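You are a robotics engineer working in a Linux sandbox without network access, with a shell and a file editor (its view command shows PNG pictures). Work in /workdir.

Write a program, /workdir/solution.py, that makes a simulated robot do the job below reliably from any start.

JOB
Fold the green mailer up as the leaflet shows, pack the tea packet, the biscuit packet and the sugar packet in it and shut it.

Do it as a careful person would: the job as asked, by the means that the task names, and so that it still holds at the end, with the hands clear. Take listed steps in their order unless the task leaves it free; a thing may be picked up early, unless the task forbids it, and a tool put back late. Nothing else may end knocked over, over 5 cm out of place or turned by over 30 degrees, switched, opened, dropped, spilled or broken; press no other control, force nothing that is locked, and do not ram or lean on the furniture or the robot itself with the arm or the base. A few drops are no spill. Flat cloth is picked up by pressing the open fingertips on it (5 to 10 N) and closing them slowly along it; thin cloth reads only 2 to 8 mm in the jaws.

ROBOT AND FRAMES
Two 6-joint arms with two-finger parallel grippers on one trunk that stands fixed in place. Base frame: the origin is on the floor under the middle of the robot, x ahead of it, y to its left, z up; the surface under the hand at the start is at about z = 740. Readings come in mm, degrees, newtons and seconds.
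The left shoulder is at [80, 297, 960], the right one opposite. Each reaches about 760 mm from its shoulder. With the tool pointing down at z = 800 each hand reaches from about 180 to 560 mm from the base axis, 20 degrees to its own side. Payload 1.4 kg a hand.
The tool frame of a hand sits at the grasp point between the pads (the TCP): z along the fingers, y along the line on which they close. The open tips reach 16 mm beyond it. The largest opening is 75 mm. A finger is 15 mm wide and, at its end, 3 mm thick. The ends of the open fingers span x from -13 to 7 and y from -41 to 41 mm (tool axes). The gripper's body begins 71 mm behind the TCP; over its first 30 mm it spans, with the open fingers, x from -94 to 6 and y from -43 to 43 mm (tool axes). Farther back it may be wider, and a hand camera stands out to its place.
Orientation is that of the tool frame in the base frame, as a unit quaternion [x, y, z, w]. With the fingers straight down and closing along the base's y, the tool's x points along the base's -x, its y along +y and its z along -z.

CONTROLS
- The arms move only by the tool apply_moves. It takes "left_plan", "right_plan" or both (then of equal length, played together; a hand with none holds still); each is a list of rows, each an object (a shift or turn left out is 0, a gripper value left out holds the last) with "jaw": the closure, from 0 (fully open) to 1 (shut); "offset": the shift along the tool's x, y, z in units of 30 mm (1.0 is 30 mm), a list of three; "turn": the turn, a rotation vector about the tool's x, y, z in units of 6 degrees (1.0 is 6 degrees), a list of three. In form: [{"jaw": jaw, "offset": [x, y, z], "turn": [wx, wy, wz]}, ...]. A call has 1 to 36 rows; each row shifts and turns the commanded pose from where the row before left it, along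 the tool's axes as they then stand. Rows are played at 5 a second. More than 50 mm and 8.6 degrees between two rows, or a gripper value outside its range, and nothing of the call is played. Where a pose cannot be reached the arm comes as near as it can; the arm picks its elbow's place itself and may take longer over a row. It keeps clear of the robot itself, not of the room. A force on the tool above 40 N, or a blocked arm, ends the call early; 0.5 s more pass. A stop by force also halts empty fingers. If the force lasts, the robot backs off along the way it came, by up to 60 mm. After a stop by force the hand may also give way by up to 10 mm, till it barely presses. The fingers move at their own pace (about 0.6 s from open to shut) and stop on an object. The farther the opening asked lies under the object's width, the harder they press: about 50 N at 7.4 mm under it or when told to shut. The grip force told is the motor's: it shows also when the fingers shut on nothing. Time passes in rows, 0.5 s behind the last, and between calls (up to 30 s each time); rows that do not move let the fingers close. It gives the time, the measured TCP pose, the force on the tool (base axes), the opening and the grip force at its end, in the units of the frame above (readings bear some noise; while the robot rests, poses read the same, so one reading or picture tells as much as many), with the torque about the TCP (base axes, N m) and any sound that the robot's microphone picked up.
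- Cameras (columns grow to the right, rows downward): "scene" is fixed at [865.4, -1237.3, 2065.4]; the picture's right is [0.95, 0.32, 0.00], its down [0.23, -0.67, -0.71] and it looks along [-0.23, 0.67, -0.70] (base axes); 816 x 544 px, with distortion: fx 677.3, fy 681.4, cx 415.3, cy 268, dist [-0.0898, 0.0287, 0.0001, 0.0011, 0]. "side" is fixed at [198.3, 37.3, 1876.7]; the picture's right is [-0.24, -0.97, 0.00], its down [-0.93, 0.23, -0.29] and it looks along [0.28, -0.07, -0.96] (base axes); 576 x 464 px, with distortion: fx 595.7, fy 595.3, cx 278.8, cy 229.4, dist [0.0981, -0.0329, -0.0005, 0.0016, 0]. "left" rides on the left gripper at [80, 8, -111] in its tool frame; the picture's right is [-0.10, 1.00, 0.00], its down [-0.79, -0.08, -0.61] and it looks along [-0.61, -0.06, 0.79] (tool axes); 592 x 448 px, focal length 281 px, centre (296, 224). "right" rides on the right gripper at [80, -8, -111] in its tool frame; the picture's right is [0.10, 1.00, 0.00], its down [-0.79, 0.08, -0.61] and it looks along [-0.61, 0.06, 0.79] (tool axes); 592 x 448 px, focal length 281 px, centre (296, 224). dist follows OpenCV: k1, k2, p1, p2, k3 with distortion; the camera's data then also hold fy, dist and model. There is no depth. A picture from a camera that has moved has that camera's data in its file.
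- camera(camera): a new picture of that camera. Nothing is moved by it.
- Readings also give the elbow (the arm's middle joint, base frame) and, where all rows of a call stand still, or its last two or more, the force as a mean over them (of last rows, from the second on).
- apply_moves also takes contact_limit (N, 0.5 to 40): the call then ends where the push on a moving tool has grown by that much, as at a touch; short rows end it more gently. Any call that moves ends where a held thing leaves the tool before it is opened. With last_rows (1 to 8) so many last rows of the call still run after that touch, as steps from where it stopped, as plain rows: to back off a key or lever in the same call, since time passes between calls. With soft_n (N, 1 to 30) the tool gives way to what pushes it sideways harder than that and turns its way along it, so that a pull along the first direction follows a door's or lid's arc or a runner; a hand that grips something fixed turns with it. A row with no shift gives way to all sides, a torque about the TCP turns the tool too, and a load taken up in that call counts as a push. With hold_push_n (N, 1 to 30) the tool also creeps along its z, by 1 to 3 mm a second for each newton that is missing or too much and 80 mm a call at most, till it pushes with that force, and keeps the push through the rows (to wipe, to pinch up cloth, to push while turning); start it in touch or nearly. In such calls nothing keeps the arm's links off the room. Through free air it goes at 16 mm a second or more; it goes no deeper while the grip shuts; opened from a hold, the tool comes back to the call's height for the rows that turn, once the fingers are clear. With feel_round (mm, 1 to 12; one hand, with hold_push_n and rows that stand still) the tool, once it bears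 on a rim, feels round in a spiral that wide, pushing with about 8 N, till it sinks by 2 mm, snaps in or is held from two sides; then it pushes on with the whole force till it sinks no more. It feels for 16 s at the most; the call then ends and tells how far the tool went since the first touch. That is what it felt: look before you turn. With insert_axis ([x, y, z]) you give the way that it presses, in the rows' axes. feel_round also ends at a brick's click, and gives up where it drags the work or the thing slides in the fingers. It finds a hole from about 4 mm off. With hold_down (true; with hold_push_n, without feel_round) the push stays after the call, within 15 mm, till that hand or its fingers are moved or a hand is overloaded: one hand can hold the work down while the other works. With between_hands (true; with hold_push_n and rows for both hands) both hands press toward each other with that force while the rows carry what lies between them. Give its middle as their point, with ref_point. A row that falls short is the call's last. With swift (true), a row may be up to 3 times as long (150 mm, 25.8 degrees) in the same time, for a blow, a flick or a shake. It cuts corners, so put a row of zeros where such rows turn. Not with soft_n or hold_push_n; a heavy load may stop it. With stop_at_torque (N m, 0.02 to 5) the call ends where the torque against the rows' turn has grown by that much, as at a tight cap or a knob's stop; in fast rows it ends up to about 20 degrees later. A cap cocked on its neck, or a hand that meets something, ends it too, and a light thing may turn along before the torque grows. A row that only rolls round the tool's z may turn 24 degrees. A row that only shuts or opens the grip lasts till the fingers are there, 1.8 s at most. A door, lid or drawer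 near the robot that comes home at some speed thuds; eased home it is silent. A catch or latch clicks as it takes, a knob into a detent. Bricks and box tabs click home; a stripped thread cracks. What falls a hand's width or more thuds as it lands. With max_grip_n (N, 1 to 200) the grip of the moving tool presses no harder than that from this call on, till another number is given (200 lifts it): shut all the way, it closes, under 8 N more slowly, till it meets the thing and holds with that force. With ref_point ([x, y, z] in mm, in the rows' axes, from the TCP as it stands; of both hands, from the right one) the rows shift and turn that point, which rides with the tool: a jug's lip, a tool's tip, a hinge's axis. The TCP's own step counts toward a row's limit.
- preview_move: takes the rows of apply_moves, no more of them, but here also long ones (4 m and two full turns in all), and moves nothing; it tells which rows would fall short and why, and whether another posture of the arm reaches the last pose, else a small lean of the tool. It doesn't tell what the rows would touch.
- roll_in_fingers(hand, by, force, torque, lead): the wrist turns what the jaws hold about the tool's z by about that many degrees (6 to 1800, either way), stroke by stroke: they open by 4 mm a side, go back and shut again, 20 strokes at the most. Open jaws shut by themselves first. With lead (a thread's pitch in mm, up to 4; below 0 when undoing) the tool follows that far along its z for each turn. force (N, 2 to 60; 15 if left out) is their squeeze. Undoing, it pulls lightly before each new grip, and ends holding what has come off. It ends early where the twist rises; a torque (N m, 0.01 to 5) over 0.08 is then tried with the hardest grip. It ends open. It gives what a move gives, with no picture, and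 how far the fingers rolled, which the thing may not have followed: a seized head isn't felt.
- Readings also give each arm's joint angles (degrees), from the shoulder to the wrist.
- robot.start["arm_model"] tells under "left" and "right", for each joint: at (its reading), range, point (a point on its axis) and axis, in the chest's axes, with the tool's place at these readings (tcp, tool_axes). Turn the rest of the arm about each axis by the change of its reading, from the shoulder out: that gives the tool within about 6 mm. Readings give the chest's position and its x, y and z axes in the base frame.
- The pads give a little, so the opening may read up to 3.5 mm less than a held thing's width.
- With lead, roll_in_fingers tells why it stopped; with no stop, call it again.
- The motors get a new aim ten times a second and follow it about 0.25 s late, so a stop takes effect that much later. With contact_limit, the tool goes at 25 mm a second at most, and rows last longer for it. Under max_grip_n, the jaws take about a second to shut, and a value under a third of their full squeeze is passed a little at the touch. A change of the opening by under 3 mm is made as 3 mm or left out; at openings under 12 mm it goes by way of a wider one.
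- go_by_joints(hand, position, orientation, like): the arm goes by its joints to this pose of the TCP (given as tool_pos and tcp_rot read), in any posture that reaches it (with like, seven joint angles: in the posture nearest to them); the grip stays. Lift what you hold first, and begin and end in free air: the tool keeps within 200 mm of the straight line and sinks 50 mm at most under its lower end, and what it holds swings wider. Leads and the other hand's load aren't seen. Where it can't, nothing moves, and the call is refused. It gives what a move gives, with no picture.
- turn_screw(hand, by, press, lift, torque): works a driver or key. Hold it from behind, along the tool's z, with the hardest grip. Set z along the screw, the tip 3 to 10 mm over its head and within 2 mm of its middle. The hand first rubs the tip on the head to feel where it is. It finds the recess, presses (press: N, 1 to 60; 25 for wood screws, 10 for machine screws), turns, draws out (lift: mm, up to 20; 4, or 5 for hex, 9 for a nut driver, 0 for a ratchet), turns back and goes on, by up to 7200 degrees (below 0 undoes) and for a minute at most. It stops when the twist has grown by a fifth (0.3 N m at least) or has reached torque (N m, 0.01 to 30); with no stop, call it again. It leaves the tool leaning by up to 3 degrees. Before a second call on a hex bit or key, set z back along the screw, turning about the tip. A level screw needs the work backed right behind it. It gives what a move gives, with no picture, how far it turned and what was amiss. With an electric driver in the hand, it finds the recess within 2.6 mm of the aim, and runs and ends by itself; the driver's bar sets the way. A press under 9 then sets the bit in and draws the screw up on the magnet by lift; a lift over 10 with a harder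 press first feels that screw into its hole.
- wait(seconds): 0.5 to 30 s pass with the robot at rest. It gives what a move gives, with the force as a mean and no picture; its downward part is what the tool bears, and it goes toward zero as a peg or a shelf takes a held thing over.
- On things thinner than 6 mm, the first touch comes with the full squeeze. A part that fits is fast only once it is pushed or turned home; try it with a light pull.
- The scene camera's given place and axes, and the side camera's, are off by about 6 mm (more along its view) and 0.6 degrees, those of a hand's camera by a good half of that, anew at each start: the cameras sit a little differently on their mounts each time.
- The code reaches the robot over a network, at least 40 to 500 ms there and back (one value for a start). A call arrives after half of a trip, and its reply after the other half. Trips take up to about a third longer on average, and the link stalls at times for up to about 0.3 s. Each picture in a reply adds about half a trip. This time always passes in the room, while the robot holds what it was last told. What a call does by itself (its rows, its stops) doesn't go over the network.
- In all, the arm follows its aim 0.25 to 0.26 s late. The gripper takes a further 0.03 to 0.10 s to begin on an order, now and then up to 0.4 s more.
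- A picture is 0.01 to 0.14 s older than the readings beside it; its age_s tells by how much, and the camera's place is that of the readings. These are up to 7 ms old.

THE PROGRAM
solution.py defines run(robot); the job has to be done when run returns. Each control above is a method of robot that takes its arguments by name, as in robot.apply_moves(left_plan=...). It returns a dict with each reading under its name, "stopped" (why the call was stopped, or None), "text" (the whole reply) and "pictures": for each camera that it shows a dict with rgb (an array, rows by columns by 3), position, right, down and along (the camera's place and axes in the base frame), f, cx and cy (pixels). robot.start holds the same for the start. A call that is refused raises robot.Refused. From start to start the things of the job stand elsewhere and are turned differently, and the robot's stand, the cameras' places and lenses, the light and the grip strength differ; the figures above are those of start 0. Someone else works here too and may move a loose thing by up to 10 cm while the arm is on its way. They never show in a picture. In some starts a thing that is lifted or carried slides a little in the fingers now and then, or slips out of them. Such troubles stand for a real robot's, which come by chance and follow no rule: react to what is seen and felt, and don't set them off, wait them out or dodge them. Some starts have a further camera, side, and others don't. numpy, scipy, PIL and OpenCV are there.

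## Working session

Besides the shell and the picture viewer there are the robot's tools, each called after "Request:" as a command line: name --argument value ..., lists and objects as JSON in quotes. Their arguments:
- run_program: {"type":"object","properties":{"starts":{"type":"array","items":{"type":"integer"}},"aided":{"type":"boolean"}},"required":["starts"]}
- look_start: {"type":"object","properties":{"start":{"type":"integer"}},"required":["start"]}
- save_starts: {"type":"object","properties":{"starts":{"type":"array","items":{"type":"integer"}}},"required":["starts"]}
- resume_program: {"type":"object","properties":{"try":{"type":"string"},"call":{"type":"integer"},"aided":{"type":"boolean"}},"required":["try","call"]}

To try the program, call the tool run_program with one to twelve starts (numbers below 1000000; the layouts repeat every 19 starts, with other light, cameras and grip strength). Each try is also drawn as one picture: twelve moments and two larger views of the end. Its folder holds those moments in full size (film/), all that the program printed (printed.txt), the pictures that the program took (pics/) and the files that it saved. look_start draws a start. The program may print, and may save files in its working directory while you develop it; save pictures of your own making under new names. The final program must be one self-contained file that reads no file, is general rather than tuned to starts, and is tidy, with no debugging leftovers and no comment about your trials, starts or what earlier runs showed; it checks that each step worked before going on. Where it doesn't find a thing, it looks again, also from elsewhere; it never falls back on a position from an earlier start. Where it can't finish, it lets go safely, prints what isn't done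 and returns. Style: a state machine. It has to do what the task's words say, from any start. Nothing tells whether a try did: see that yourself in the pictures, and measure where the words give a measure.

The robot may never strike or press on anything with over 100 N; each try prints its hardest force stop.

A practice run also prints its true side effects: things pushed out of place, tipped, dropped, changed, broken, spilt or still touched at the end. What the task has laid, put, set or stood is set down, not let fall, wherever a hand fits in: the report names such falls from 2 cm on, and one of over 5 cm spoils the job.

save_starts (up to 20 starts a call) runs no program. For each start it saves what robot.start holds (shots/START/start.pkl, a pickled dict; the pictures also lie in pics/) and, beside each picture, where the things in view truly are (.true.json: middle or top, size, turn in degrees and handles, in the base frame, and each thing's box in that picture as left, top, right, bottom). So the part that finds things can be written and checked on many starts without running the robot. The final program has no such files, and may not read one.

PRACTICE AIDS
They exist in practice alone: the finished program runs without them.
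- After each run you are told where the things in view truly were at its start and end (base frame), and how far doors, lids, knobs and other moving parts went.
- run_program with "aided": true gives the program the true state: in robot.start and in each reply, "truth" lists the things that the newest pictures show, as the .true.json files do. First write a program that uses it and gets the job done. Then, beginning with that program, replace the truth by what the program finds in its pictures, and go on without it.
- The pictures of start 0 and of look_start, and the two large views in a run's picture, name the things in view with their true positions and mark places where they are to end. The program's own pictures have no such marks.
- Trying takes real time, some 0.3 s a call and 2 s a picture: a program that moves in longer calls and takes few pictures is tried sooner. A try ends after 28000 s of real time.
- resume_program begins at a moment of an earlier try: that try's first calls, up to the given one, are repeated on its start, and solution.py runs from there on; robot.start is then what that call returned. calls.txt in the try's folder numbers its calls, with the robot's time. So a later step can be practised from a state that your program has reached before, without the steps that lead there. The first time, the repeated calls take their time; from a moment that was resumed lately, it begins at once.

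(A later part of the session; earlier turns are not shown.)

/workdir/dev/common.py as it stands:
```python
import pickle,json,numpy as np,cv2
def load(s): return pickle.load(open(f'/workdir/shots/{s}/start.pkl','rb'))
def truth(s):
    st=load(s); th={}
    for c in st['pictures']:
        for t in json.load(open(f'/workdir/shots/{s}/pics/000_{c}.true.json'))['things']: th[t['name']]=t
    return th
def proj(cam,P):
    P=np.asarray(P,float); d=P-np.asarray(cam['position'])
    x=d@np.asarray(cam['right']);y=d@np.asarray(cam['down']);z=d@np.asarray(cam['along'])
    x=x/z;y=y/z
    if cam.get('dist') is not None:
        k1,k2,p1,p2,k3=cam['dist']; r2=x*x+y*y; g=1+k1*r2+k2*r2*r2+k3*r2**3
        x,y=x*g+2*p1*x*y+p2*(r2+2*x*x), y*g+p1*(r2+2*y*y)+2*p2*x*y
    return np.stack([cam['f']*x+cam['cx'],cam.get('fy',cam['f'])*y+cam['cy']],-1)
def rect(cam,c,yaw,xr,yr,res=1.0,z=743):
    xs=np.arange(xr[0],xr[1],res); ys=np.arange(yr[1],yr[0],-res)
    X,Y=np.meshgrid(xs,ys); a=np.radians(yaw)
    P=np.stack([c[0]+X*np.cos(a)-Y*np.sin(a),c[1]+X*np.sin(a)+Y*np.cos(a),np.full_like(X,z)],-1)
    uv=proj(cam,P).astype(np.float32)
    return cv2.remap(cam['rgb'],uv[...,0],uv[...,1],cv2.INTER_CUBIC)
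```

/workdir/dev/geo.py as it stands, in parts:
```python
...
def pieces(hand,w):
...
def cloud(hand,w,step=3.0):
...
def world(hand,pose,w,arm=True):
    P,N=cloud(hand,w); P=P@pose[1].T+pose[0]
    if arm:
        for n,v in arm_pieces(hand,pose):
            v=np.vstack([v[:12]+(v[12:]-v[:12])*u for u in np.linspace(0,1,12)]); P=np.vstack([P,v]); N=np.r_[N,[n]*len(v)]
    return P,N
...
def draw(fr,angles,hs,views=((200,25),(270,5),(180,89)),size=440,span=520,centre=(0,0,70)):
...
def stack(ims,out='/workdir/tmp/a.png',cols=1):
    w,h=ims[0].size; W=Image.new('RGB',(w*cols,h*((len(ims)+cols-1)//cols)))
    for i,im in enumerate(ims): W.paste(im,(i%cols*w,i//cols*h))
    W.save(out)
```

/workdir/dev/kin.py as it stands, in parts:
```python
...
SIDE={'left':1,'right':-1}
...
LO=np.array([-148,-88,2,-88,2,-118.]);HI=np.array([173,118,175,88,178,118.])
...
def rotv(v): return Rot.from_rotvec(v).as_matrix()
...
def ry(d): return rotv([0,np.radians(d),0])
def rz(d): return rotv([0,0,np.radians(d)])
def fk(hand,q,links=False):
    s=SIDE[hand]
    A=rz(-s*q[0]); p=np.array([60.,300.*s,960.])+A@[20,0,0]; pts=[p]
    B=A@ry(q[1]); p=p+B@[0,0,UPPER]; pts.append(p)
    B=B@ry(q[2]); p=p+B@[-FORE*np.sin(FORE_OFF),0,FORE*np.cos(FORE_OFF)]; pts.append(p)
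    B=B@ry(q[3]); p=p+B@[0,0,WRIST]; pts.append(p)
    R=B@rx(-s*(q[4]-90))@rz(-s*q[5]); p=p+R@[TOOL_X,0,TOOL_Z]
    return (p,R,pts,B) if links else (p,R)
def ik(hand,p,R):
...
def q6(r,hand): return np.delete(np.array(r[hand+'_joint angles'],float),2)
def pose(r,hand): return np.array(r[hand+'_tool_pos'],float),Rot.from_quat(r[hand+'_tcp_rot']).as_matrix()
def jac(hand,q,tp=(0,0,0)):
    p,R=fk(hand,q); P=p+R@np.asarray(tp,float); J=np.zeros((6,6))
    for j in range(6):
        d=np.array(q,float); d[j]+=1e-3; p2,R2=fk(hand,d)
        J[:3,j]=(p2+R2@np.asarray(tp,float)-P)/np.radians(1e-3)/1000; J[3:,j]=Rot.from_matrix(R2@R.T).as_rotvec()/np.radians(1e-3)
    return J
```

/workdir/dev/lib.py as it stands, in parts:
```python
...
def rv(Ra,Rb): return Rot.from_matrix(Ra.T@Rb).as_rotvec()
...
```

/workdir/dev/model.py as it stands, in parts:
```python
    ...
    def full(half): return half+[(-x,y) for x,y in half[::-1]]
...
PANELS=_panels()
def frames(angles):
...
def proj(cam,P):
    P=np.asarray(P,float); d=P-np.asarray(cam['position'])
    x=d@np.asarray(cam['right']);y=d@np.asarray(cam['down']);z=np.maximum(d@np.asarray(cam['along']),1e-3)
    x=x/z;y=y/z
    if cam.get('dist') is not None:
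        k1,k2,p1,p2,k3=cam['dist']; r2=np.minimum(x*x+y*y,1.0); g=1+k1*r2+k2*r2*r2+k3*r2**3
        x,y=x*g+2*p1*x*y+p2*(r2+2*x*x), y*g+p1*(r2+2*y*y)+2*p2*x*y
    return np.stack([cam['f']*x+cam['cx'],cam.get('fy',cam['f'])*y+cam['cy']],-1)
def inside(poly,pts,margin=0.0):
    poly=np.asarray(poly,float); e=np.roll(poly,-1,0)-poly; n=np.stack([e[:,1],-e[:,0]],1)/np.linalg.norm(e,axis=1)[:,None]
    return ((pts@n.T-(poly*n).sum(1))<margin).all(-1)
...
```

View /workdir/tmp/a.png

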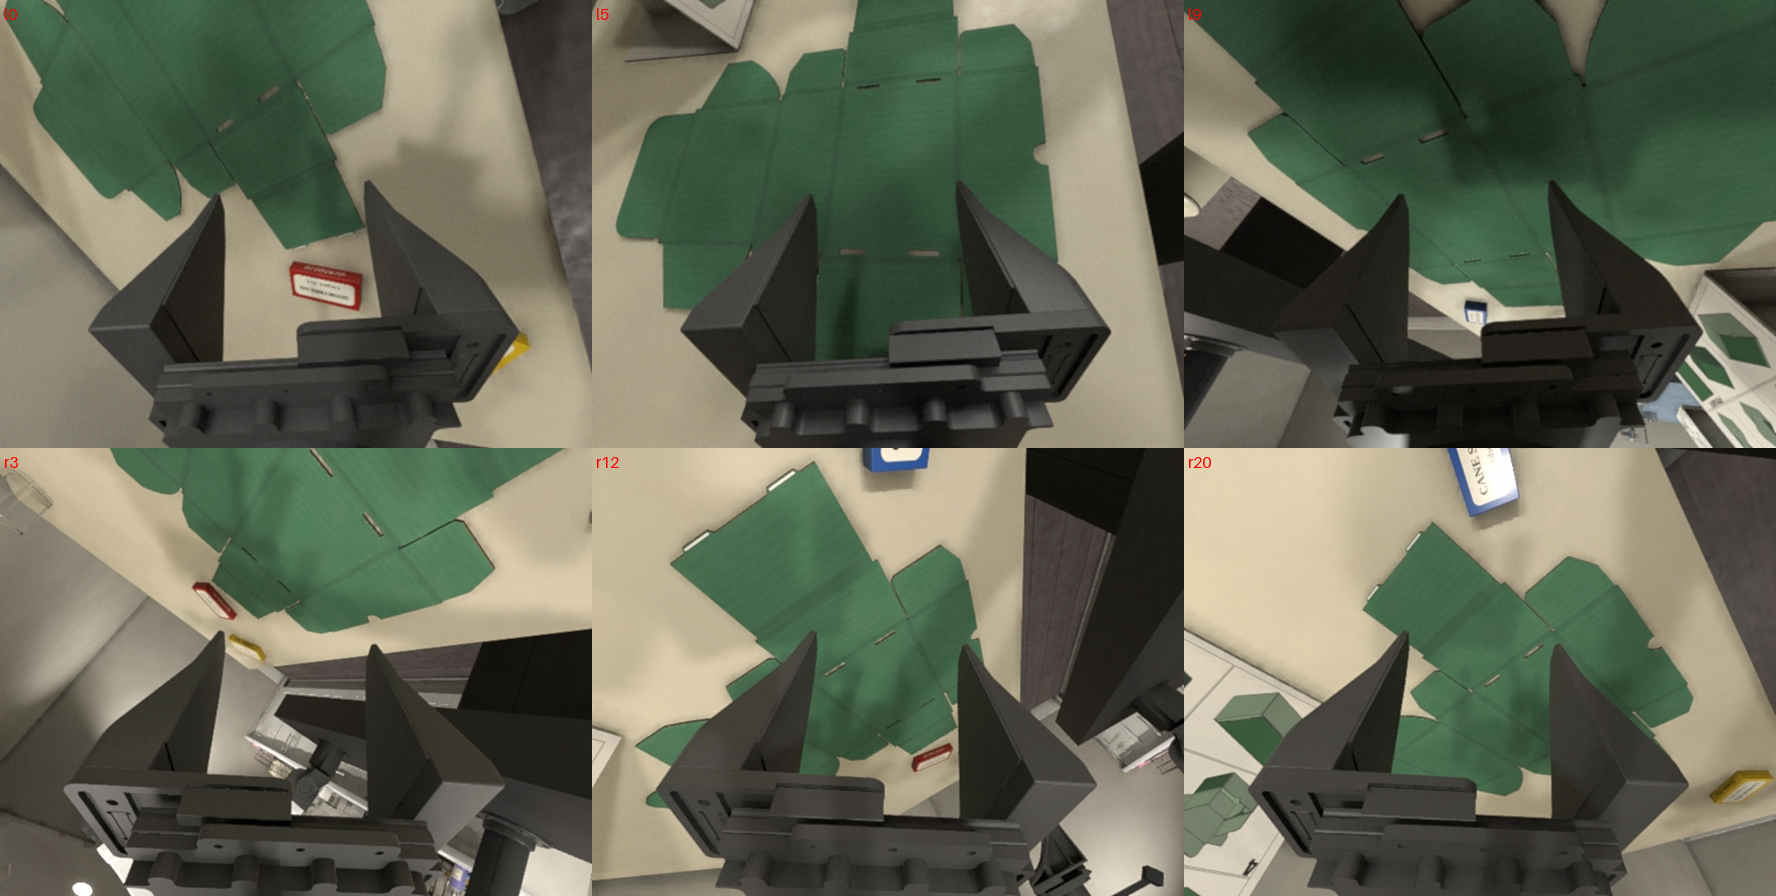

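```bash
cd /workdir; cat > dev/calfit2.py <<'E'
import sys,pickle; sys.path.insert(0,'/workdir/dev')
from lib import *
from scipy.optimize import least_squares
np.set_printoptions(precision=2)
D=pickle.load(open('/workdir/tmp/cal.pkl','rb'))
def grav(h,q):
    def U(q):
        p,R,pts,B=fk(h,q,True); return 9.81e-3*(1.5*(pts[0][2]+pts[1][2])/2+1.0*(pts[1][2]+pts[2][2])/2+.45*pts[3][2]+1.0*(p+R@[-30,0,-110])[2])
    return -np.array([(U(q+np.eye(6)[j]*1e-3)-U(q))/np.radians(1e-3) for j in range(6)])
for key,L in D.items():
    h=key[1]
    for d in L:
        d['q']=q6(d['r'],h); d['g']=grav(h,d['q']); p0,R0=pose(d['r'],h); d['loc']=(R0.T@(d['cam'][0]-p0),R0.T@d['cam'][1])
    for name,m in (('cam',[1]*12+[0]*12),('flex',[1]*18+[0]*6),('lash',[1]*24)):
        m=np.array(m,bool); sig=np.r_[[2]*6,[5]*3,[1]*3,[2]*6,[1]*6]
        def res(y):
            x=np.zeros(24); x[m]=y; o=[]
            for d in L:
                p,R=fk(h,d['q']+x[:6]+x[12:18]*d['g']+x[18:]*np.tanh(d['g']/.1)); pc=p+R@(d['loc'][0]+x[6:9]); Rc=R@rotv(np.radians(x[9:12]))@d['loc'][1]
                tp=Rc.T@(p+R@[0,0,16]-pc)
                o+=list(pc+Rc@tp-d['true'][0]-d['true'][1]@tp)+list(rv(Rc,d['true'][1])*200)
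            return np.r_[o,y/sig[m]*.5]
        s=least_squares(res,np.zeros(m.sum()),loss='soft_l1',f_scale=1.5); x=np.zeros(24); x[m]=s.x
        print(key,name,'rms',np.sqrt(np.mean(s.fun[:6*len(L)].reshape(-1,6)**2,0)),'dq',x[:6],'cam',x[6:12],'flex',x[12:18] if m[12] else '',x[18:] if m[18] else '')
    print(np.array([d['g'] for d in L]).min(0),np.array([d['g'] for d in L]).max(0))
E
time python3 dev/calfit2.py
```

```text
('017_start12', 'left') cam rms [1.3  1.13 0.9  0.76 0.88 0.76] dq [ 0.75 -0.01  0.15 -0.58  1.68 -0.19] cam [-1.67  1.47 -1.31 -0.37  0.03  0.1 ] flex  
('017_start12', 'left') flex rms [0.9  1.11 0.85 0.63 0.9  0.53] dq [ 0.72 -0.51 -0.26 -0.29  1.73 -0.28] cam [-1.62  1.29  0.19 -0.29  0.06 -0.01] flex [-0.    0.04  0.05  0.67  0.1   0.83] 
('017_start12', 'left') lash rms [0.88 1.12 0.86 0.63 0.89 0.52] dq [ 0.71 -0.4  -0.21 -0.28  1.71 -0.27] cam [-1.61  1.31  0.2  -0.28  0.06 -0.  ] flex [-0.    0.04  0.05  0.62 -0.17  0.72] [ 0.   -0.1  -0.05  0.02  0.09  0.03]
[-0.    2.81  2.94 -0.69 -0.16 -0.1 ] [ 0.   11.69  5.36  1.22  0.5   0.01]
('017_start12', 'right') cam rms [1.76 1.75 1.16 0.78 0.57 0.55] dq [ 0.27  0.71 -0.32  0.58  1.54 -0.61] cam [-1.75 -0.62  0.73 -0.12 -0.22 -0.08] flex  
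('017_start12', 'right') flex rms [1.51 1.73 0.86 0.64 0.67 0.56] dq [ 0.22  1.13 -0.79  0.75  1.53 -0.74] cam [-1.65 -0.2   1.62 -0.09 -0.23  0.  ] flex [-0.   -0.04  0.05  0.37 -0.12  1.38] 
('017_start12', 'right') lash rms [1.52 1.66 0.86 0.65 0.64 0.6 ] dq [ 0.22  0.95 -0.6   0.72  1.51 -0.74] cam [-1.62 -0.23  1.48 -0.07 -0.21  0.01] flex [-0.   -0.05  0.05  0.18 -1.39  0.47] [ 0.    0.24 -0.15  0.1   0.29  0.1 ]
[-0.    4.2   3.94 -0.34 -0.14 -0.1 ] [ 0.   11.71  5.54  1.01  0.3   0.06]
('017_start31', 'left') cam rms [1.27 1.19 0.83 0.77 0.77 0.82] dq [ 0.75 -0.02  0.26 -0.64  1.62  0.1 ] cam [-4.75  1.53  6.41 -0.48 -0.42  0.11] flex  
('017_start31', 'left') flex rms [0.95 1.21 0.82 0.63 0.79 0.65] dq [ 0.71 -0.49 -0.04 -0.36  1.63  0.02] cam [-4.7   1.4   7.87 -0.4  -0.38  0.02] flex [-0.    0.04  0.03  0.6   0.3   0.73] 
('017_start31', 'left') lash rms [0.94 1.22 0.83 0.61 0.77 0.64] dq [ 0.71 -0.38 -0.04 -0.35  1.61  0.03] cam [-4.69  1.42  7.86 -0.4  -0.37  0.03] flex [-0.    0.03  0.03  0.55 -0.06  0.41] [-0.   -0.1  -0.01  0.03  0.13  0.06]
[-0.    2.79  2.97 -0.69 -0.16 -0.1 ] [-0.   11.75  5.37  1.22  0.5   0.01]
('017_start31', 'right') cam rms [1.8  1.62 1.25 0.73 0.58 0.54] dq [ 0.32  0.69 -0.44  0.79  1.61 -0.51] cam [ 2.02  2.1  -5.95 -0.56  0.08  0.  ] flex  
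('017_start31', 'right') flex rms [1.54 1.6  0.92 0.66 0.66 0.56] dq [ 0.28  1.12 -1.05  0.93  1.61 -0.63] cam [ 2.09  2.46 -5.17 -0.53  0.06  0.09] flex [-0.   -0.05  0.09  0.31 -0.25  1.34] 
('017_start31', 'right') lash rms [1.55 1.55 0.93 0.65 0.64 0.59] dq [ 0.28  0.93 -0.81  0.92  1.59 -0.63] cam [ 2.11  2.44 -5.26 -0.52  0.08  0.09] flex [ 0.   -0.05  0.08  0.17 -1.15  0.53] [ 0.    0.23 -0.2   0.08  0.21  0.09]
[-0.    4.2   3.92 -0.34 -0.14 -0.1 ] [-0.   11.7   5.54  1.02  0.3   0.06]
real	0m6.966s
user	0m7.122s
sys	0m0.036s
```

```bash
cd /workdir; cat > tmp/t.py <<'E'
import sys,pickle; sys.path.insert(0,'/workdir/dev')
from lib import *; from geo import *
cam={('017_start12','left'):[-1.62,1.29,0.19,-0.29,0.06,-0.01],('017_start12','right'):[-1.65,-0.2,1.62,-0.09,-0.23,0.],('017_start31','left'):[-4.7,1.4,7.87,-0.4,-0.38,0.02],('017_start31','right'):[2.09,2.46,-5.17,-0.53,0.06,0.09]}
ims=[]
for (run,h),x in cam.items():
    D=[pickle.load(open(f'/workdir/runs/{run}/{h[0]}{k}.pkl','rb')) for k in range(26)]
    A=np.percentile([d['pic']['rgb'] for d in D],75,axis=0).astype(np.uint8); c=D[0]['pic']; p,R=pose(D[0]['r'],h); E=rotv(np.radians(x[3:]))
    c2=dict(c,position=R.T@(c['position']-p)+x[:3],**{k:E@R.T@np.array(c[k]) for k in ('right','down','along')}); print(c['f'],c['cx'],c['cy'],R.T@(c['position']-p),c.get('dist'))
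    k=6; im=Image.fromarray(A).crop((190,165,410,245)).resize((220*k,80*k),Image.BICUBIC); d=ImageDraw.Draw(im)
    for n,v in pieces(h,75):
        if n in('f+0','f-0'):
            uv=(proj(c2,v)-[190,165]+.5)*k; hh=ConvexHull(uv).vertices; d.line([tuple(uv[i]) for i in list(hh)+[hh[0]]],fill='red')
    ims.append(im.resize((880,320),Image.BICUBIC))
stack(ims,cols=2)
E
python3 tmp/t.py
```

```text
280.9 296.0 224.0 [  79.9    6.3 -111.2] None
280.9 296.0 224.0 [  80.1   -6.7 -110.2] None
280.9 296.0 224.0 [  79.8    6.3 -110.9] None
280.9 296.0 224.0 [  79.6   -6.6 -110.7] None
```

View /workdir/tmp/a.png

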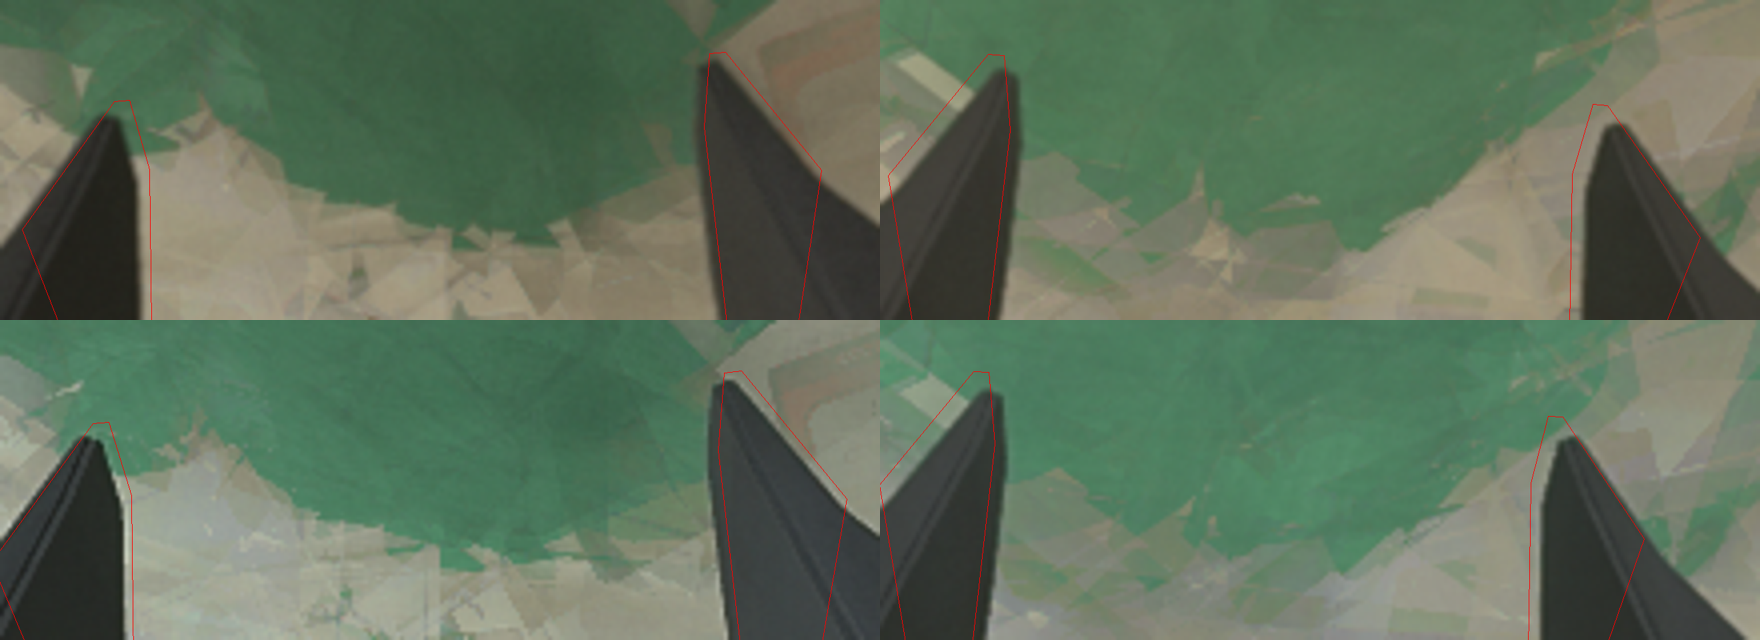

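```bash
cd /workdir; cat > tmp/t.py <<'E'
import sys; sys.path.insert(0,'/workdir/dev')
from common import *
names=set()
for s in range(19):
    t=truth(s); names|=set(t)
    f=lambda n:(f"{int(t[n]['centre'][0])},{int(t[n]['centre'][1])},{int(t[n]['yaw'])}" if n in t else '-')
    print(s,'box',f('green mailer'),'| tea',f('tea packet'),'| bis',f('biscuit packet'),'| sug',f('sugar packet'),'| leaf',f('leaflet'),t.get('leaflet',{}).get('size'))
print([n for n in names if 'mailer' not in n])
E
python3 tmp/t.py
```

```text
0 box 449,50,-57 | tea 373,398,-24 | bis 532,409,-113 | sug 481,-223,-51 | leaf - None
1 box 506,18,113 | tea 370,368,-38 | bis 585,255,-108 | sug 437,-332,-109 | leaf - None
2 box 407,51,-68 | tea 541,334,177 | bis 328,374,165 | sug 301,-214,55 | leaf - None
3 box 398,27,-58 | tea 364,323,176 | bis 507,348,55 | sug 345,-200,128 | leaf - None
4 box 470,54,-46 | tea 378,435,65 | bis 427,309,179 | sug 382,-350,-48 | leaf - None
5 box 464,-28,149 | tea 529,277,-151 | bis 332,213,-79 | sug 534,-309,102 | leaf - None
6 box 455,-142,53 | tea 333,301,-109 | bis 560,150,126 | sug 343,-433,-71 | leaf - None
7 box 310,3,-91 | tea 439,266,176 | bis 388,381,93 | sug 417,-380,7 | leaf - None
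8 box 398,77,-67 | tea 440,499,-164 | bis 335,408,163 | sug 503,-230,-144 | leaf - None
9 box 453,105,-88 | tea 661,330,0 | bis 657,435,-176 | sug 408,-241,118 | leaf - None
10 box 375,-75,-40 | tea 237,230,124 | bis 297,353,-77 | sug 269,-333,-129 | leaf - None
11 box 401,-124,-90 | tea 392,214,139 | bis 569,248,82 | sug 570,-335,-106 | leaf - None
12 box 408,50,-90 | tea 303,476,45 | bis 433,354,-27 | sug 297,-202,-116 | leaf - None
13 box 421,25,-101 | tea 420,459,-10 | bis 582,301,170 | sug 393,-291,-59 | leaf - None
14 box 450,16,-32 | tea 426,470,107 | bis 359,266,-28 | sug 389,-223,-89 | leaf - None
15 box 378,95,-77 | tea 565,512,54 | bis 580,391,90 | sug 323,-192,-120 | leaf - None
16 box 433,-37,-33 | tea 538,432,67 | bis 686,314,78 | sug 496,-397,-78 | leaf - None
17 box 492,-158,-147 | tea 561,193,-52 | bis 360,107,21 | sug 350,-425,-60 | leaf - None
18 box 524,-123,35 | tea 349,245,-157 | bis 486,238,-8 | sug 334,-465,-63 | leaf - None
['sugar packet', 'tea packet', 'biscuit packet']
```

```bash
cd /workdir; cat > dev/bot.py <<'E'
import numpy as np, pickle, re, glob
from collections import namedtuple
from kin import *
np.set_printoptions(precision=1,suppress=True,linewidth=200)
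GIVE=np.degrees(1/np.array([80,80,80,20,17,10.]))
FLEX=np.array([0,0,.05,.5,.3,.8])
STICK=np.array([[0.35,1.7,0.9,0.95,0.95,0.65],[0.35,1.2,0.8,0.95,0.95,0.65]])
TIP=np.array([0.5,0,15.])
Aim=namedtuple('Aim','p R w force')
def cs(a): return np.cos(np.radians(a))
def sn(a): return np.sin(np.radians(a))
def rv(Ra,Rb): return Rot.from_matrix(Ra.T@Rb).as_rotvec()
def ang(Ra,Rb): return np.degrees(np.linalg.norm(rv(Ra,Rb)))
def blend(a,b,u):
    R=a.R@rotv(rv(a.R,b.R)*u)
    return Aim((1-u)*(a.p+a.R@TIP)+u*(b.p+b.R@TIP)-R@TIP,R,a.w+(b.w-a.w)*u,a.force+(b.force-a.force)*u)
def tool(tilt,az,roll): return rz(az)@ry(tilt)@rz(roll)@np.diag([1.,-1,-1])
def sag(hand,q):
    p,R,pts,B=fk(hand,q,True); axes=[np.array([0,0,-SIDE[hand]]),B[:,1],B[:,1],B[:,1],-SIDE[hand]*B[:,0],-SIDE[hand]*R[:,2]]
    com=p+R@[-30,0,-110]; piv=[pts[0],pts[0],pts[1],pts[2],pts[3],pts[3]]
    return FLEX*np.array([np.cross(com-o,[0,0,-.0098])@a for o,a in zip(piv,axes)])
class Frame:
    def __init__(s,c,B): s.c,s.B=np.array(c,float),B
    def aim(s,hand,xyz,o,w=0,force=(0,0,0),pad=0):
        m=-SIDE[hand]; M=np.diag([m,1.,1]); R=s.B@M@(tool(*o) if len(np.shape(o))==1 else o)@np.diag([1.,m,1])
        return Aim(s.c+s.B@M@np.asarray(xyz,float)-R@(TIP+[0,m*pad*w/2,0]),R,w,s.B@M@np.asarray(force,float))
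    def of(s,hand,a,pad=0):
        m=-SIDE[hand]; return s.B.T@(a.p+a.R@(TIP+[0,m*pad*a.w/2,0])-s.c)*[m,1,1]
class Arm:
    def __init__(s,hand,r):
        s.hand=hand; s.offset=np.zeros(6); s.lead=np.zeros(6); s.read(r)
        s.sent=Aim(*pose(r,hand),r[hand+'_grip_width'],np.zeros(3)); s.goal=s.here()
    def read(s,r): s.q=q6(r,s.hand); s.w=r[s.hand+'_grip_width']; s.F=np.array(r[s.hand+'_force']); s.raw=pose(r,s.hand)
    def here(s,force=np.zeros(3)):
        q=s.q+s.offset+sag(s.hand,s.q)-FLEX*(jac(s.hand,s.q,TIP)[:3].T@force)
        return Aim(*fk(s.hand,q),s.w,np.array(force,float))
    def commands(s,path):
        out=[]; last=s.q
        for k,a in enumerate(path):
            q,margin=ik(s.hand,a.p,a.R)
            if margin<0: print('IK!',s.hand,round(margin),q)
            torque=jac(s.hand,q,TIP)[:3].T@a.force; q=q-s.offset-sag(s.hand,q)+FLEX*torque
            moves=np.abs(q-last)>.08; s.lead=np.where(moves,np.sign(q-last),s.lead)
            extra=s.lead*np.where(s.lead<0,*STICK)+GIVE*torque
            for x in ([np.where(moves,last,q)] if k==0 else [])+[q]: out.append(Aim(*fk(s.hand,np.clip(x+extra,LO+.5,HI-.5)),a.w,a.force))
            last=np.where(moves,q,last)
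        return out
class Bot:
    def __init__(s,robot,state=None):
        s.robot=robot; s.r=robot.start; s.truth=robot.start.get('truth'); s.n=0; s.mem={}; s.quiet=False; s.ang={}
        s.arm={h:Arm(h,s.r) for h in SIDE}
        s.arm['left'].offset=np.array([.72,-.2,-.2,-.35,1.7,-.25]); s.arm['right'].offset=np.array([.25,.8,-.7,.7,1.55,-.7])
        for a in s.arm.values(): a.goal=a.here()
        if state: s.__dict__.update(pickle.load(open(glob.glob(f'/workdir/runs/{state[0]}*/state_{state[1]}.pkl')[0],'rb')))
        s.take(s.truth)
    def save(s,name):
        pickle.dump(dict(arm=s.arm,n=s.n,mem=s.mem,ang=s.ang,box=s.box),open(f'state_{name}.pkl','wb')); print('SAVED',name,'call',s.n)
    def take(s,truth):
        s.seen=[]
        for t in truth or []:
            if t['name']=='green mailer': s.box=Frame([*t['centre'][:2],740],rz(t['yaw'])); s.raw=(t['centre'],t['yaw'],t['tilt'])
            elif 'now' in t:
                w=t['name'].split()[2:]; side={'left':'L','right':'R'}.get(w[0],''); w=' '.join(w[1:] if side else w)
                n={'front wall':'front','back wall':'back','lid':'lid','front ear':'fear','back ear':'bear','outer wall':'outer','inner wall':'inner','wall top':'top','lid wing':'wing'}.get(w,'tuck')+side
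                s.ang[n]=t['now']; s.seen.append(n)
    def got(s,r):
        s.r=r; s.n+=1; s.take(r.get('truth'))
        for a in s.arm.values(): a.read(r)
    def move(s,step=25,turn=6,hold=0,tag='',opts={},**ways):
        seq={}
        for h,way in ways.items():
            arm=s.arm[h]; path=[]
            for b in ([way] if isinstance(way,Aim) else way):
                a=arm.goal; n=max(1,int(np.ceil(max(np.linalg.norm(b.p+b.R@TIP-a.p-a.R@TIP)/step,ang(a.R,b.R)/turn,np.linalg.norm(b.force-a.force)/6))))
                path+=[blend(a,b,k/n) for k in range(1,n+1)]; arm.goal=b
            seq[h]=arm.commands(path)
        n=max(map(len,seq.values()))+hold; rows={h:[] for h in seq}; prev={h:s.arm[h].sent for h in seq}
        for k in range(n):
            nxt={h:v[min(k,len(v)-1)] for h,v in seq.items()}
            m=max(1,*(int(np.ceil(max(np.linalg.norm(nxt[h].p-prev[h].p)/48,ang(nxt[h].R,prev[h].R)/8.4))) for h in seq))
            for h in seq: rows[h]+=[blend(prev[h],nxt[h],(i+1)/m) for i in range(m)]
            prev=nxt
        for i in range(0,len(rows[h]),36):
            args={}; chain={h:[s.arm[h].sent]+rows[h][i:i+36] for h in rows}
            for h,c in chain.items():
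                args[h+'_plan']=[{'offset':(a.R.T@(b.p-a.p)/30).tolist(),'turn':(np.degrees(rv(a.R,b.R))/6).tolist(),'jaw':float(np.clip(1-b.w/75,0,1))} for a,b in zip(c,c[1:])]; s.arm[h].sent=c[-1]
            s.got(s.robot.apply_moves(**args,**opts))
            extra=[l for l in s.r['text'].split('\n') if not re.match(r'(t:|left_|right_|chest|left joints|right joints)',l)]
            if extra: print('  !',' | '.join(extra)[:150])
            if s.r['stopped']:
                m=re.search(r'row (\d+)',s.r['stopped']); k=int(m.group(1))-1 if m else 0
                for h,c in chain.items():
                    arm=s.arm[h]; a,b=c[k],c[k+1]; d=b.p-a.p; u=(arm.raw[0]-a.p)@d/(d@d) if d@d>1e-6 else 0
                    arm.sent=blend(a,b,np.clip(u,0,1))._replace(p=a.p+u*d); arm.goal=arm.here()
                break
        if tag:
            for h in ways:
                a=s.arm[h]; t=a.here(a.goal.force); m=[-SIDE[h],1,1]
                print(f'{s.n} {tag} {h[0]} at{s.box.of(h,t)} e{s.box.of(h,t)-s.box.of(h,a.goal._replace(w=t.w))} F{s.box.B.T@a.F*m} w{a.w:.0f}',end=' ')
            s.angles()
        return s.r
    def angles(s): print('|',*s.raw,' '.join(f'{k}{"" if k in s.seen else "?"}={v:.0f}' for k,v in s.ang.items() if abs(v)>1 and abs(v-s.mem.get('last',{}).get(k,0))>.7)); s.mem['last']={k:(v if abs(v-s.mem.get('last',{}).get(k,0))>.7 else s.mem.get('last',{}).get(k,0)) for k,v in s.ang.items()}
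    def pic(s,cam,name=None):
        r=s.robot.camera(camera=cam); s.n+=1; s.take(r.get('truth')); p=r['pictures'][cam]
        if name: pickle.dump(dict(pic=p,r={k:v for k,v in s.r.items() if k!='pictures'},ang=s.ang,seen=s.seen,raw=s.raw,force={h:a.goal.force for h,a in s.arm.items()}),open(f'{name}.pkl','wb'))
        return p
    def wait(s,t=0.5): s.got(s.robot.wait(seconds=t))
E
cat > dev/plan.py <<'E'
import numpy as np, itertools
from scipy.ndimage import distance_transform_edt
from bot import *
import geo
from geo import draw,stack
from model import PANELS,frames,CARD,inside
BOX=Frame([412,15,740],rz(-90))
G0=np.array([-330,-300,-12.]); GS=3.0; GN=(220,220,110)
def grid(angles,ignore=(),extra=None):
    occ=np.ones(GN,bool)
    for n,(R,t) in frames(angles).items():
        if n in ignore: continue
        poly=np.array(PANELS[n][3],float); lo,hi=poly.min(0),poly.max(0)
        p=np.stack(np.meshgrid(np.arange(lo[0],hi[0]+.1,2),np.arange(lo[1],hi[1]+.1,2)),-1).reshape(-1,2); p=p[inside(poly,p,.1)]
        i=np.round((np.c_[p,np.full(len(p),1.5)]@R.T+t-G0)/GS).astype(int); i=i[((i>=0)&(i<GN)).all(1)]; occ[tuple(i.T)]=False
    return (distance_transform_edt(occ)*GS-2).astype(np.float32)
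def sparse(hand,w):
    P,N=geo.cloud(hand,w); d=np.linalg.norm(P[:,[0,2]]-TIP[[0,2]],axis=1); out=[]
    for lo,hi,st in ((0,35,3.5),(35,999,8)):
        Q=P[(d>=lo)&(d<hi)]; _,i=np.unique(np.round(Q/st),axis=0,return_index=True); out.append(Q[i])
    return np.vstack(out)
def mirror(angles): return {(k[:-1]+{'L':'R','R':'L'}[k[-1]] if k[-1] in 'LR' else k):v for k,v in angles.items()}
def score(hand,f,O,box=BOX):
    """f: xyz,w,pad,ang,ignore,other(Aim),free(mm from tip that may touch). Returns slack per orientation and its parts."""
    w=f.get('w',0); P=sparse(hand,w); D=grid(f.get('ang',{}),f.get('ignore',())); m=-SIDE[hand]; pad=f.get('pad',0)
    d=np.linalg.norm(P[:,[0,2]]-TIP[[0,2]],axis=1); use=d>f.get('free',16)
    if pad: use|=(P[:,1]*m*pad<0)&f.get('other_finger',True); d=np.where(P[:,1]*m*pad<0,np.maximum(d,40),d) if f.get('other_finger',True) else d
    P=P[use]; wt=1/np.clip(d[use]/60,.25,1); oth='left' if hand=='right' else 'right'
    tree=geo.cKDTree(geo.world(oth,f['other'][:2],f['other'].w)[0]) if f.get('other') is not None else None
    out=np.full((len(O),5),-99.); Q=np.zeros((len(O),6))
    for i,o in enumerate(O):
        a=box.aim(hand,f['xyz'],o,w,pad=pad); q,mg=ik(hand,a.p,a.R); out[i,0]=mg; Q[i]=q
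        if mg<2: continue
        W=P@a.R.T+a.p; L=(W-box.c)@box.B; out[i,1]=(L[:,2]*wt).min()
        if out[i,1]<-2: continue
        g=np.clip(np.round((L-G0)/GS).astype(int),0,np.array(GN)-1); out[i,2]=(D[tuple(g.T)]*wt).min()
        if out[i,2]<-4: continue
        _,_,pts,B=fk(hand,q,True); ctr=np.array([pts[3],pts[2],(pts[2]+pts[3])/2,pts[3]+45*B[:,0]]+[pts[2]+(pts[1]-pts[2])*u for u in (.25,.5)])
        g=np.clip(np.round(((ctr-box.c)@box.B-G0)/GS).astype(int),0,np.array(GN)-1); out[i,2]=min(out[i,2],D[tuple(g.T)].min()-40)
        A=np.vstack([W[::7],ctr]); r=np.r_[np.zeros(len(W[::7])),np.full(len(ctr),38)]
        board=np.maximum(A[:,0]-150,A[:,2]-890)-r; leaf=np.maximum(np.maximum(585+(A[:,2]-740)*.25-A[:,0],A[:,1]+140),A[:,2]-1010)-r
        out[i,3]=min(board.min(),leaf.min(),(A[:,2]-740-r)[-6:].min()); out[i,4]=(tree.query(A,distance_upper_bound=120)[0].clip(0,120)-r).min() if tree else 120
    slack=np.min([out[:,0]*.8,out[:,1]*1.2,out[:,2],out[:,3]*.5,(out[:,4]-25)*.5],0)
    return slack,out,Q
def orients(tilts=range(0,71,10),azs=range(-120,121,15),rolls=range(-180,180,15)):
    return [(t,a,r) for t in tilts for a in (azs if t else [0]) for r in rolls]
def search(hand,F,O=None,cap=14,smooth=.04,top=1):
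    O=O or orients(); S=[]
    for f in F:
        Of=f.get('O',O); s,out,Q=score(hand,f,Of); k=np.argsort(-s)[:700]; k=k[s[k]>min(-3,s.max()-2)]
        S.append(([Of[i] for i in k],s[k],out[k],Q[k],Rot.from_matrix([tool(*Of[i]) for i in k]).as_quat()))
    cost=lambda s:np.maximum(cap-s,0)**2/cap-.01*np.minimum(s,30)
    C=cost(S[0][1]); back=[]
    for a,b in zip(S,S[1:]):
        d=2*np.degrees(np.arccos(np.clip(np.abs(a[4]@b[4].T),0,1))); T=C[:,None]+smooth*d+smooth*d*d/20+100*(np.abs(a[3][:,None]-b[3][None]).max(-1)>60); back.append(T.argmin(0)); C=T.min(0)+cost(b[1])
    res=[]
    for j in np.argsort(C)[:top]:
        idx=[j]
        for bk in back[::-1]: idx.append(bk[idx[-1]])
        idx=idx[::-1]; res.append([s[0][i] for s,i in zip(S,idx)])
        for f,s,i in zip(F,S,idx): print(np.round(f['xyz']),s[0][i],'slack %.0f'%s[1][i],'joint,table,card,room,other',s[2][i].round(0),'best %.0f'%s[1].max())
        print()
    return res[0]
def check(hand,F,O):
    for f,o in zip(F,O):
        s,out,Q=score(hand,f,[o]); print(np.round(f['xyz']),o,'slack %.0f'%s[0],out[0].round(0),Q[0].round(0))
def show(hand,F,O,views=((200,25),(270,8)),cols=2,**kw):
    oth='left' if hand=='right' else 'right'; ims=[]
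    for f,o in zip(F,O):
        a=BOX.aim(hand,f['xyz'],o,f.get('w',0),pad=f.get('pad',0)); hs=[(hand,a[:2],a.w)]
        if f.get('other') is not None: hs.append((oth,f['other'][:2],f['other'].w))
        ims.append(draw((BOX.c,BOX.B),f.get('ang',{}),hs,views=views,size=400,**kw))
    stack(ims,cols=cols)
E
cat > tmp/t.py <<'E'
import sys; sys.path.insert(0,'/workdir/dev')
from plan import *
hold=BOX.aim('left',(10,25,3),(30,0,-90),w=30)
print(ik('left',hold.p,hold.R))
def wall(th,r,X,e): return dict(xyz=(X,-59-r*cs(th)-2*sn(th),max(1,1.5+r*sn(th)-2*cs(th))),ang={'front':th,'fearR':e},other=hold)
F=[dict(xyz=(150,-108,1),ang={'fearR':15},other=hold,ignore=['fearR']),dict(xyz=(105,-112,2),ang={'fearR':40},other=hold,ignore=['fearR']),wall(15,55,75,45),wall(40,55,70,45),wall(65,55,70,30),wall(90,55,70,15),wall(115,55,70,8),wall(140,55,70,2)]
O=search('right',F); show('right',F[1::2],O[1::2])
E
time python3 tmp/t.py
```

```text
(array([23.6, 54.4, 83.5, 29.1, 62.7, 26.8]), np.float64(54.77934116829471))
[ 150 -108    1] (20, 30, -45) slack 28 joint,table,card,room,other [ 55.  45.  48. 120.  82.] best 28
[ 105 -112    2] (20, 30, -45) slack 28 joint,table,card,room,other [ 59.  48.  41. 118.  82.] best 28
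[  75. -113.   14.] (20, 30, -45) slack 18 joint,table,card,room,other [ 57.  61.  22. 120.  62.] best 22
[  70. -102.   35.] (20, 30, -45) slack 15 joint,table,card,room,other [ 51.  82.  15. 130.  56.] best 23
[ 70. -84.  51.] (20, 45, -60) slack 7 joint,table,card,room,other [ 38.  94.   7. 155.  40.] best 14
[ 70. -61.  56.] (40, -75, 75) slack 12 joint,table,card,room,other [41. 88. 12. 26. 57.] best 13
[ 70. -38.  52.] (40, -60, 60) slack 21 joint,table,card,room,other [38. 87. 27. 57. 67.] best 25
[ 70. -18.  38.] (40, -60, 60) slack 18 joint,table,card,room,other [41. 74. 39. 67. 60.] best 28

real	0m11.427s
user	0m10.900s
sys	0m0.872s
```

View /workdir/tmp/a.png

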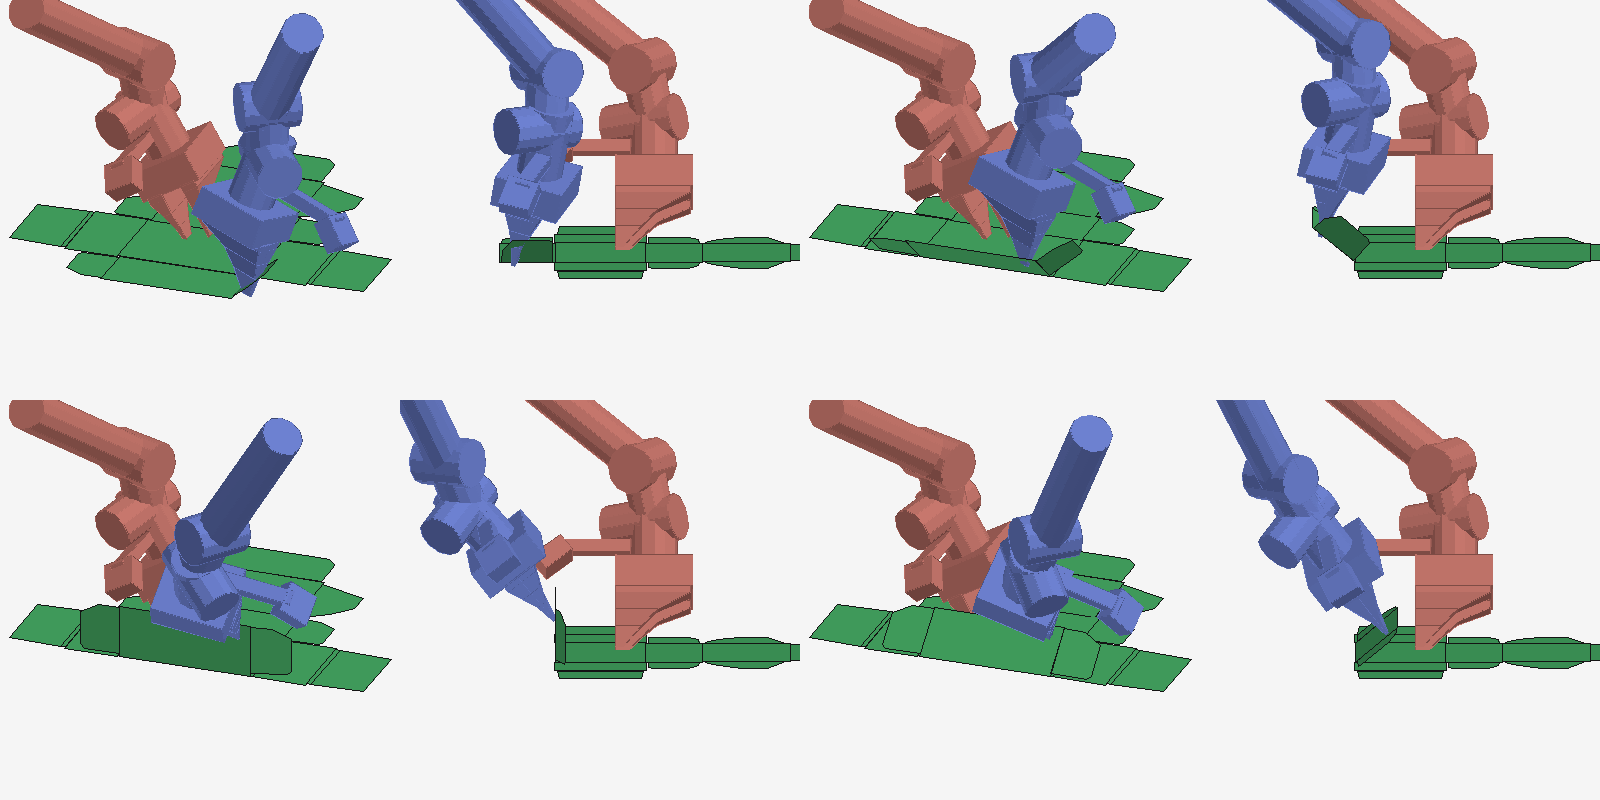

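```bash
cd /workdir; python3 - <<'E'
s=open('dev/plan.py').read()
s=s.replace("""    P=P[use]; wt""","""    near=P[(d<45)&(d>5)]; nw=1/np.clip(d[(d<45)&(d>5)]/60,.25,1); FR=frames(f.get('ang',{}))
    P=P[use]; wt""")
s=s.replace("""        if out[i,2]<-4: continue
""","""        for n in f.get('push',()):
            R,t=FR[n]; K=((near@a.R.T+a.p-box.c)@box.B-t)@R; k=inside(PANELS[n][3],K[:,:2],1.0)
            if k.any(): out[i,2]=min(out[i,2],((2.5-K[k,2])*nw[k]).min())
        if out[i,2]<-4: continue
""")
open('dev/plan.py','w').write(s)
E
cat > tmp/t.py <<'E'
import sys; sys.path.insert(0,'/workdir/dev')
from plan import *
hold=BOX.aim('left',(10,25,3),(30,0,-90),w=30)
def wall(th,r,X,e): return dict(xyz=(X,-59-r*cs(th)-5*sn(th),max(1,1.5+r*sn(th)-5*cs(th))),ang={'front':th,'fearR':e},other=hold,push=['front','fearR'])
F=[wall(15,57,80,50),wall(40,57,75,50),wall(65,57,70,30),wall(90,57,70,15),wall(115,57,70,8),wall(140,57,70,2)]
O=search('right',F); show('right',F[:4],O[:4])
E
time python3 tmp/t.py
```

```text
[  80. -115.   11.] (50, -90, 105) slack -62 joint,table,card,room,other [ 39.   9. -26. -99. -99.] best -62
[  75. -106.   34.] (60, -105, 120) slack -23 joint,table,card,room,other [ 28.  -0.   3. -47.  82.] best -23
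[ 70. -88.  51.] (40, -105, 105) slack 2 joint,table,card,room,other [49. 66.  2.  7. 32.] best 3
[ 70. -64.  58.] (30, -75, 75) slack 12 joint,table,card,room,other [49. 94. 12. 46. 52.] best 14
[ 70. -39.  55.] (30, -60, 60) slack 12 joint,table,card,room,other [49. 97. 12. 76. 60.] best 17
[ 70. -19.  42.] (30, -60, 60) slack 13 joint,table,card,room,other [52. 84. 13. 96. 53.] best 20

real	0m8.548s
user	0m8.225s
sys	0m0.635s
```

View /workdir/tmp/a.png

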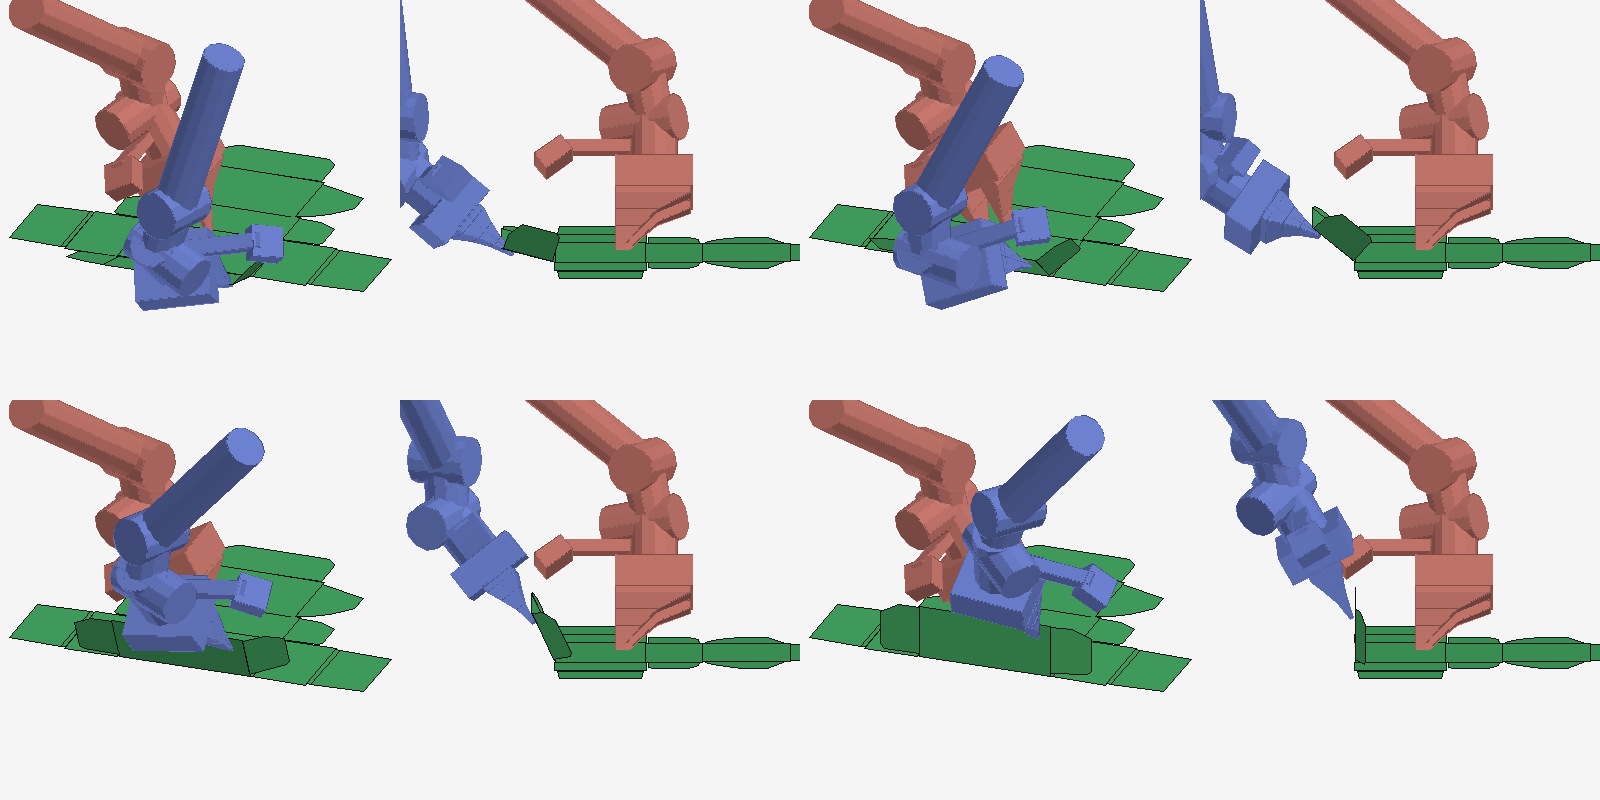

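```bash
cd /workdir; cat > tmp/t.py <<'E'
import sys; sys.path.insert(0,'/workdir/dev')
from plan import *
hold=BOX.aim('left',(10,25,3),(30,0,-90),w=30)
O2=orients((40,50,55,60),range(-75,1,15),range(-180,-59,15))
def wall(th,r,X,e,**k): return dict(dict(xyz=(X,-59-r*cs(th)-5*sn(th),max(1,1.5+r*sn(th)-5*cs(th))),ang={'front':th,'fearR':e},other=hold,push=['front','fearR'],O=O2),**k)
F=[wall(5,55,80,50,O=[(60,-10,-90)],push=[],ignore=['front','fearR']),wall(30,55,78,50,push=[],ignore=['front','fearR']),wall(55,55,76,45),wall(75,55,75,35),wall(95,55,72,22),wall(115,55,70,10),wall(140,55,70,2)]
O=search('right',F)
hold=BOX.aim('left',(40,-95,3),(30,0,-90),w=0)
check('right',[dict(xyz=(x,-95,z),w=22,pad=-1,other=hold,ignore=['fearR']) for x,z in ((144,0),(110,30))],[(15,0,-90)]*2)
check('left',[dict(xyz=(40,-95,3))],[(30,0,-90)])
E
time python3 tmp/t.py
```

```text
[  80. -114.    1.] (60, -10, -90) slack -2 joint,table,card,room,other [30. -0. -2. 19. 82.] best -2
[  78. -109.   25.] (50, -15, -120) slack 11 joint,table,card,room,other [26.  9. 20. 28. 82.] best 28
[ 76. -95.  44.] (55, -60, -105) slack -3 joint,table,card,room,other [ 7. 32.  3. -7. 82.] best -3
[ 75. -78.  53.] (50, -60, -105) slack 4 joint,table,card,room,other [ 8. 51.  4. 18. 82.] best 4
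[ 72. -59.  57.] (50, -75, -75) slack 9 joint,table,card,room,other [20. 74.  9. 26. 82.] best 9
[ 70. -40.  53.] (50, -75, -75) slack 13 joint,table,card,room,other [23. 71. 13. 41. 82.] best 14
[ 70. -20.  41.] (50, -75, -75) slack 16 joint,table,card,room,other [27. 58. 16. 45. 82.] best 17

[144 -95   0] (15, 0, -90) slack 9 [53.  7. 33. 57. 82.] [ 24.  32. 122.  20.  76.  25.]
[110 -95  30] (15, 0, -90) slack 28 [58. 52. 51. 57. 82.] [ 29.  29. 117.  27.  77.  30.]
[ 40 -95   3] (30, 0, -90) slack 25 [ 52.  33.  25.  57. 120.] [ 27.  35. 123.   7.  64.  31.]
real	0m3.310s
user	0m2.898s
sys	0m0.572s
```

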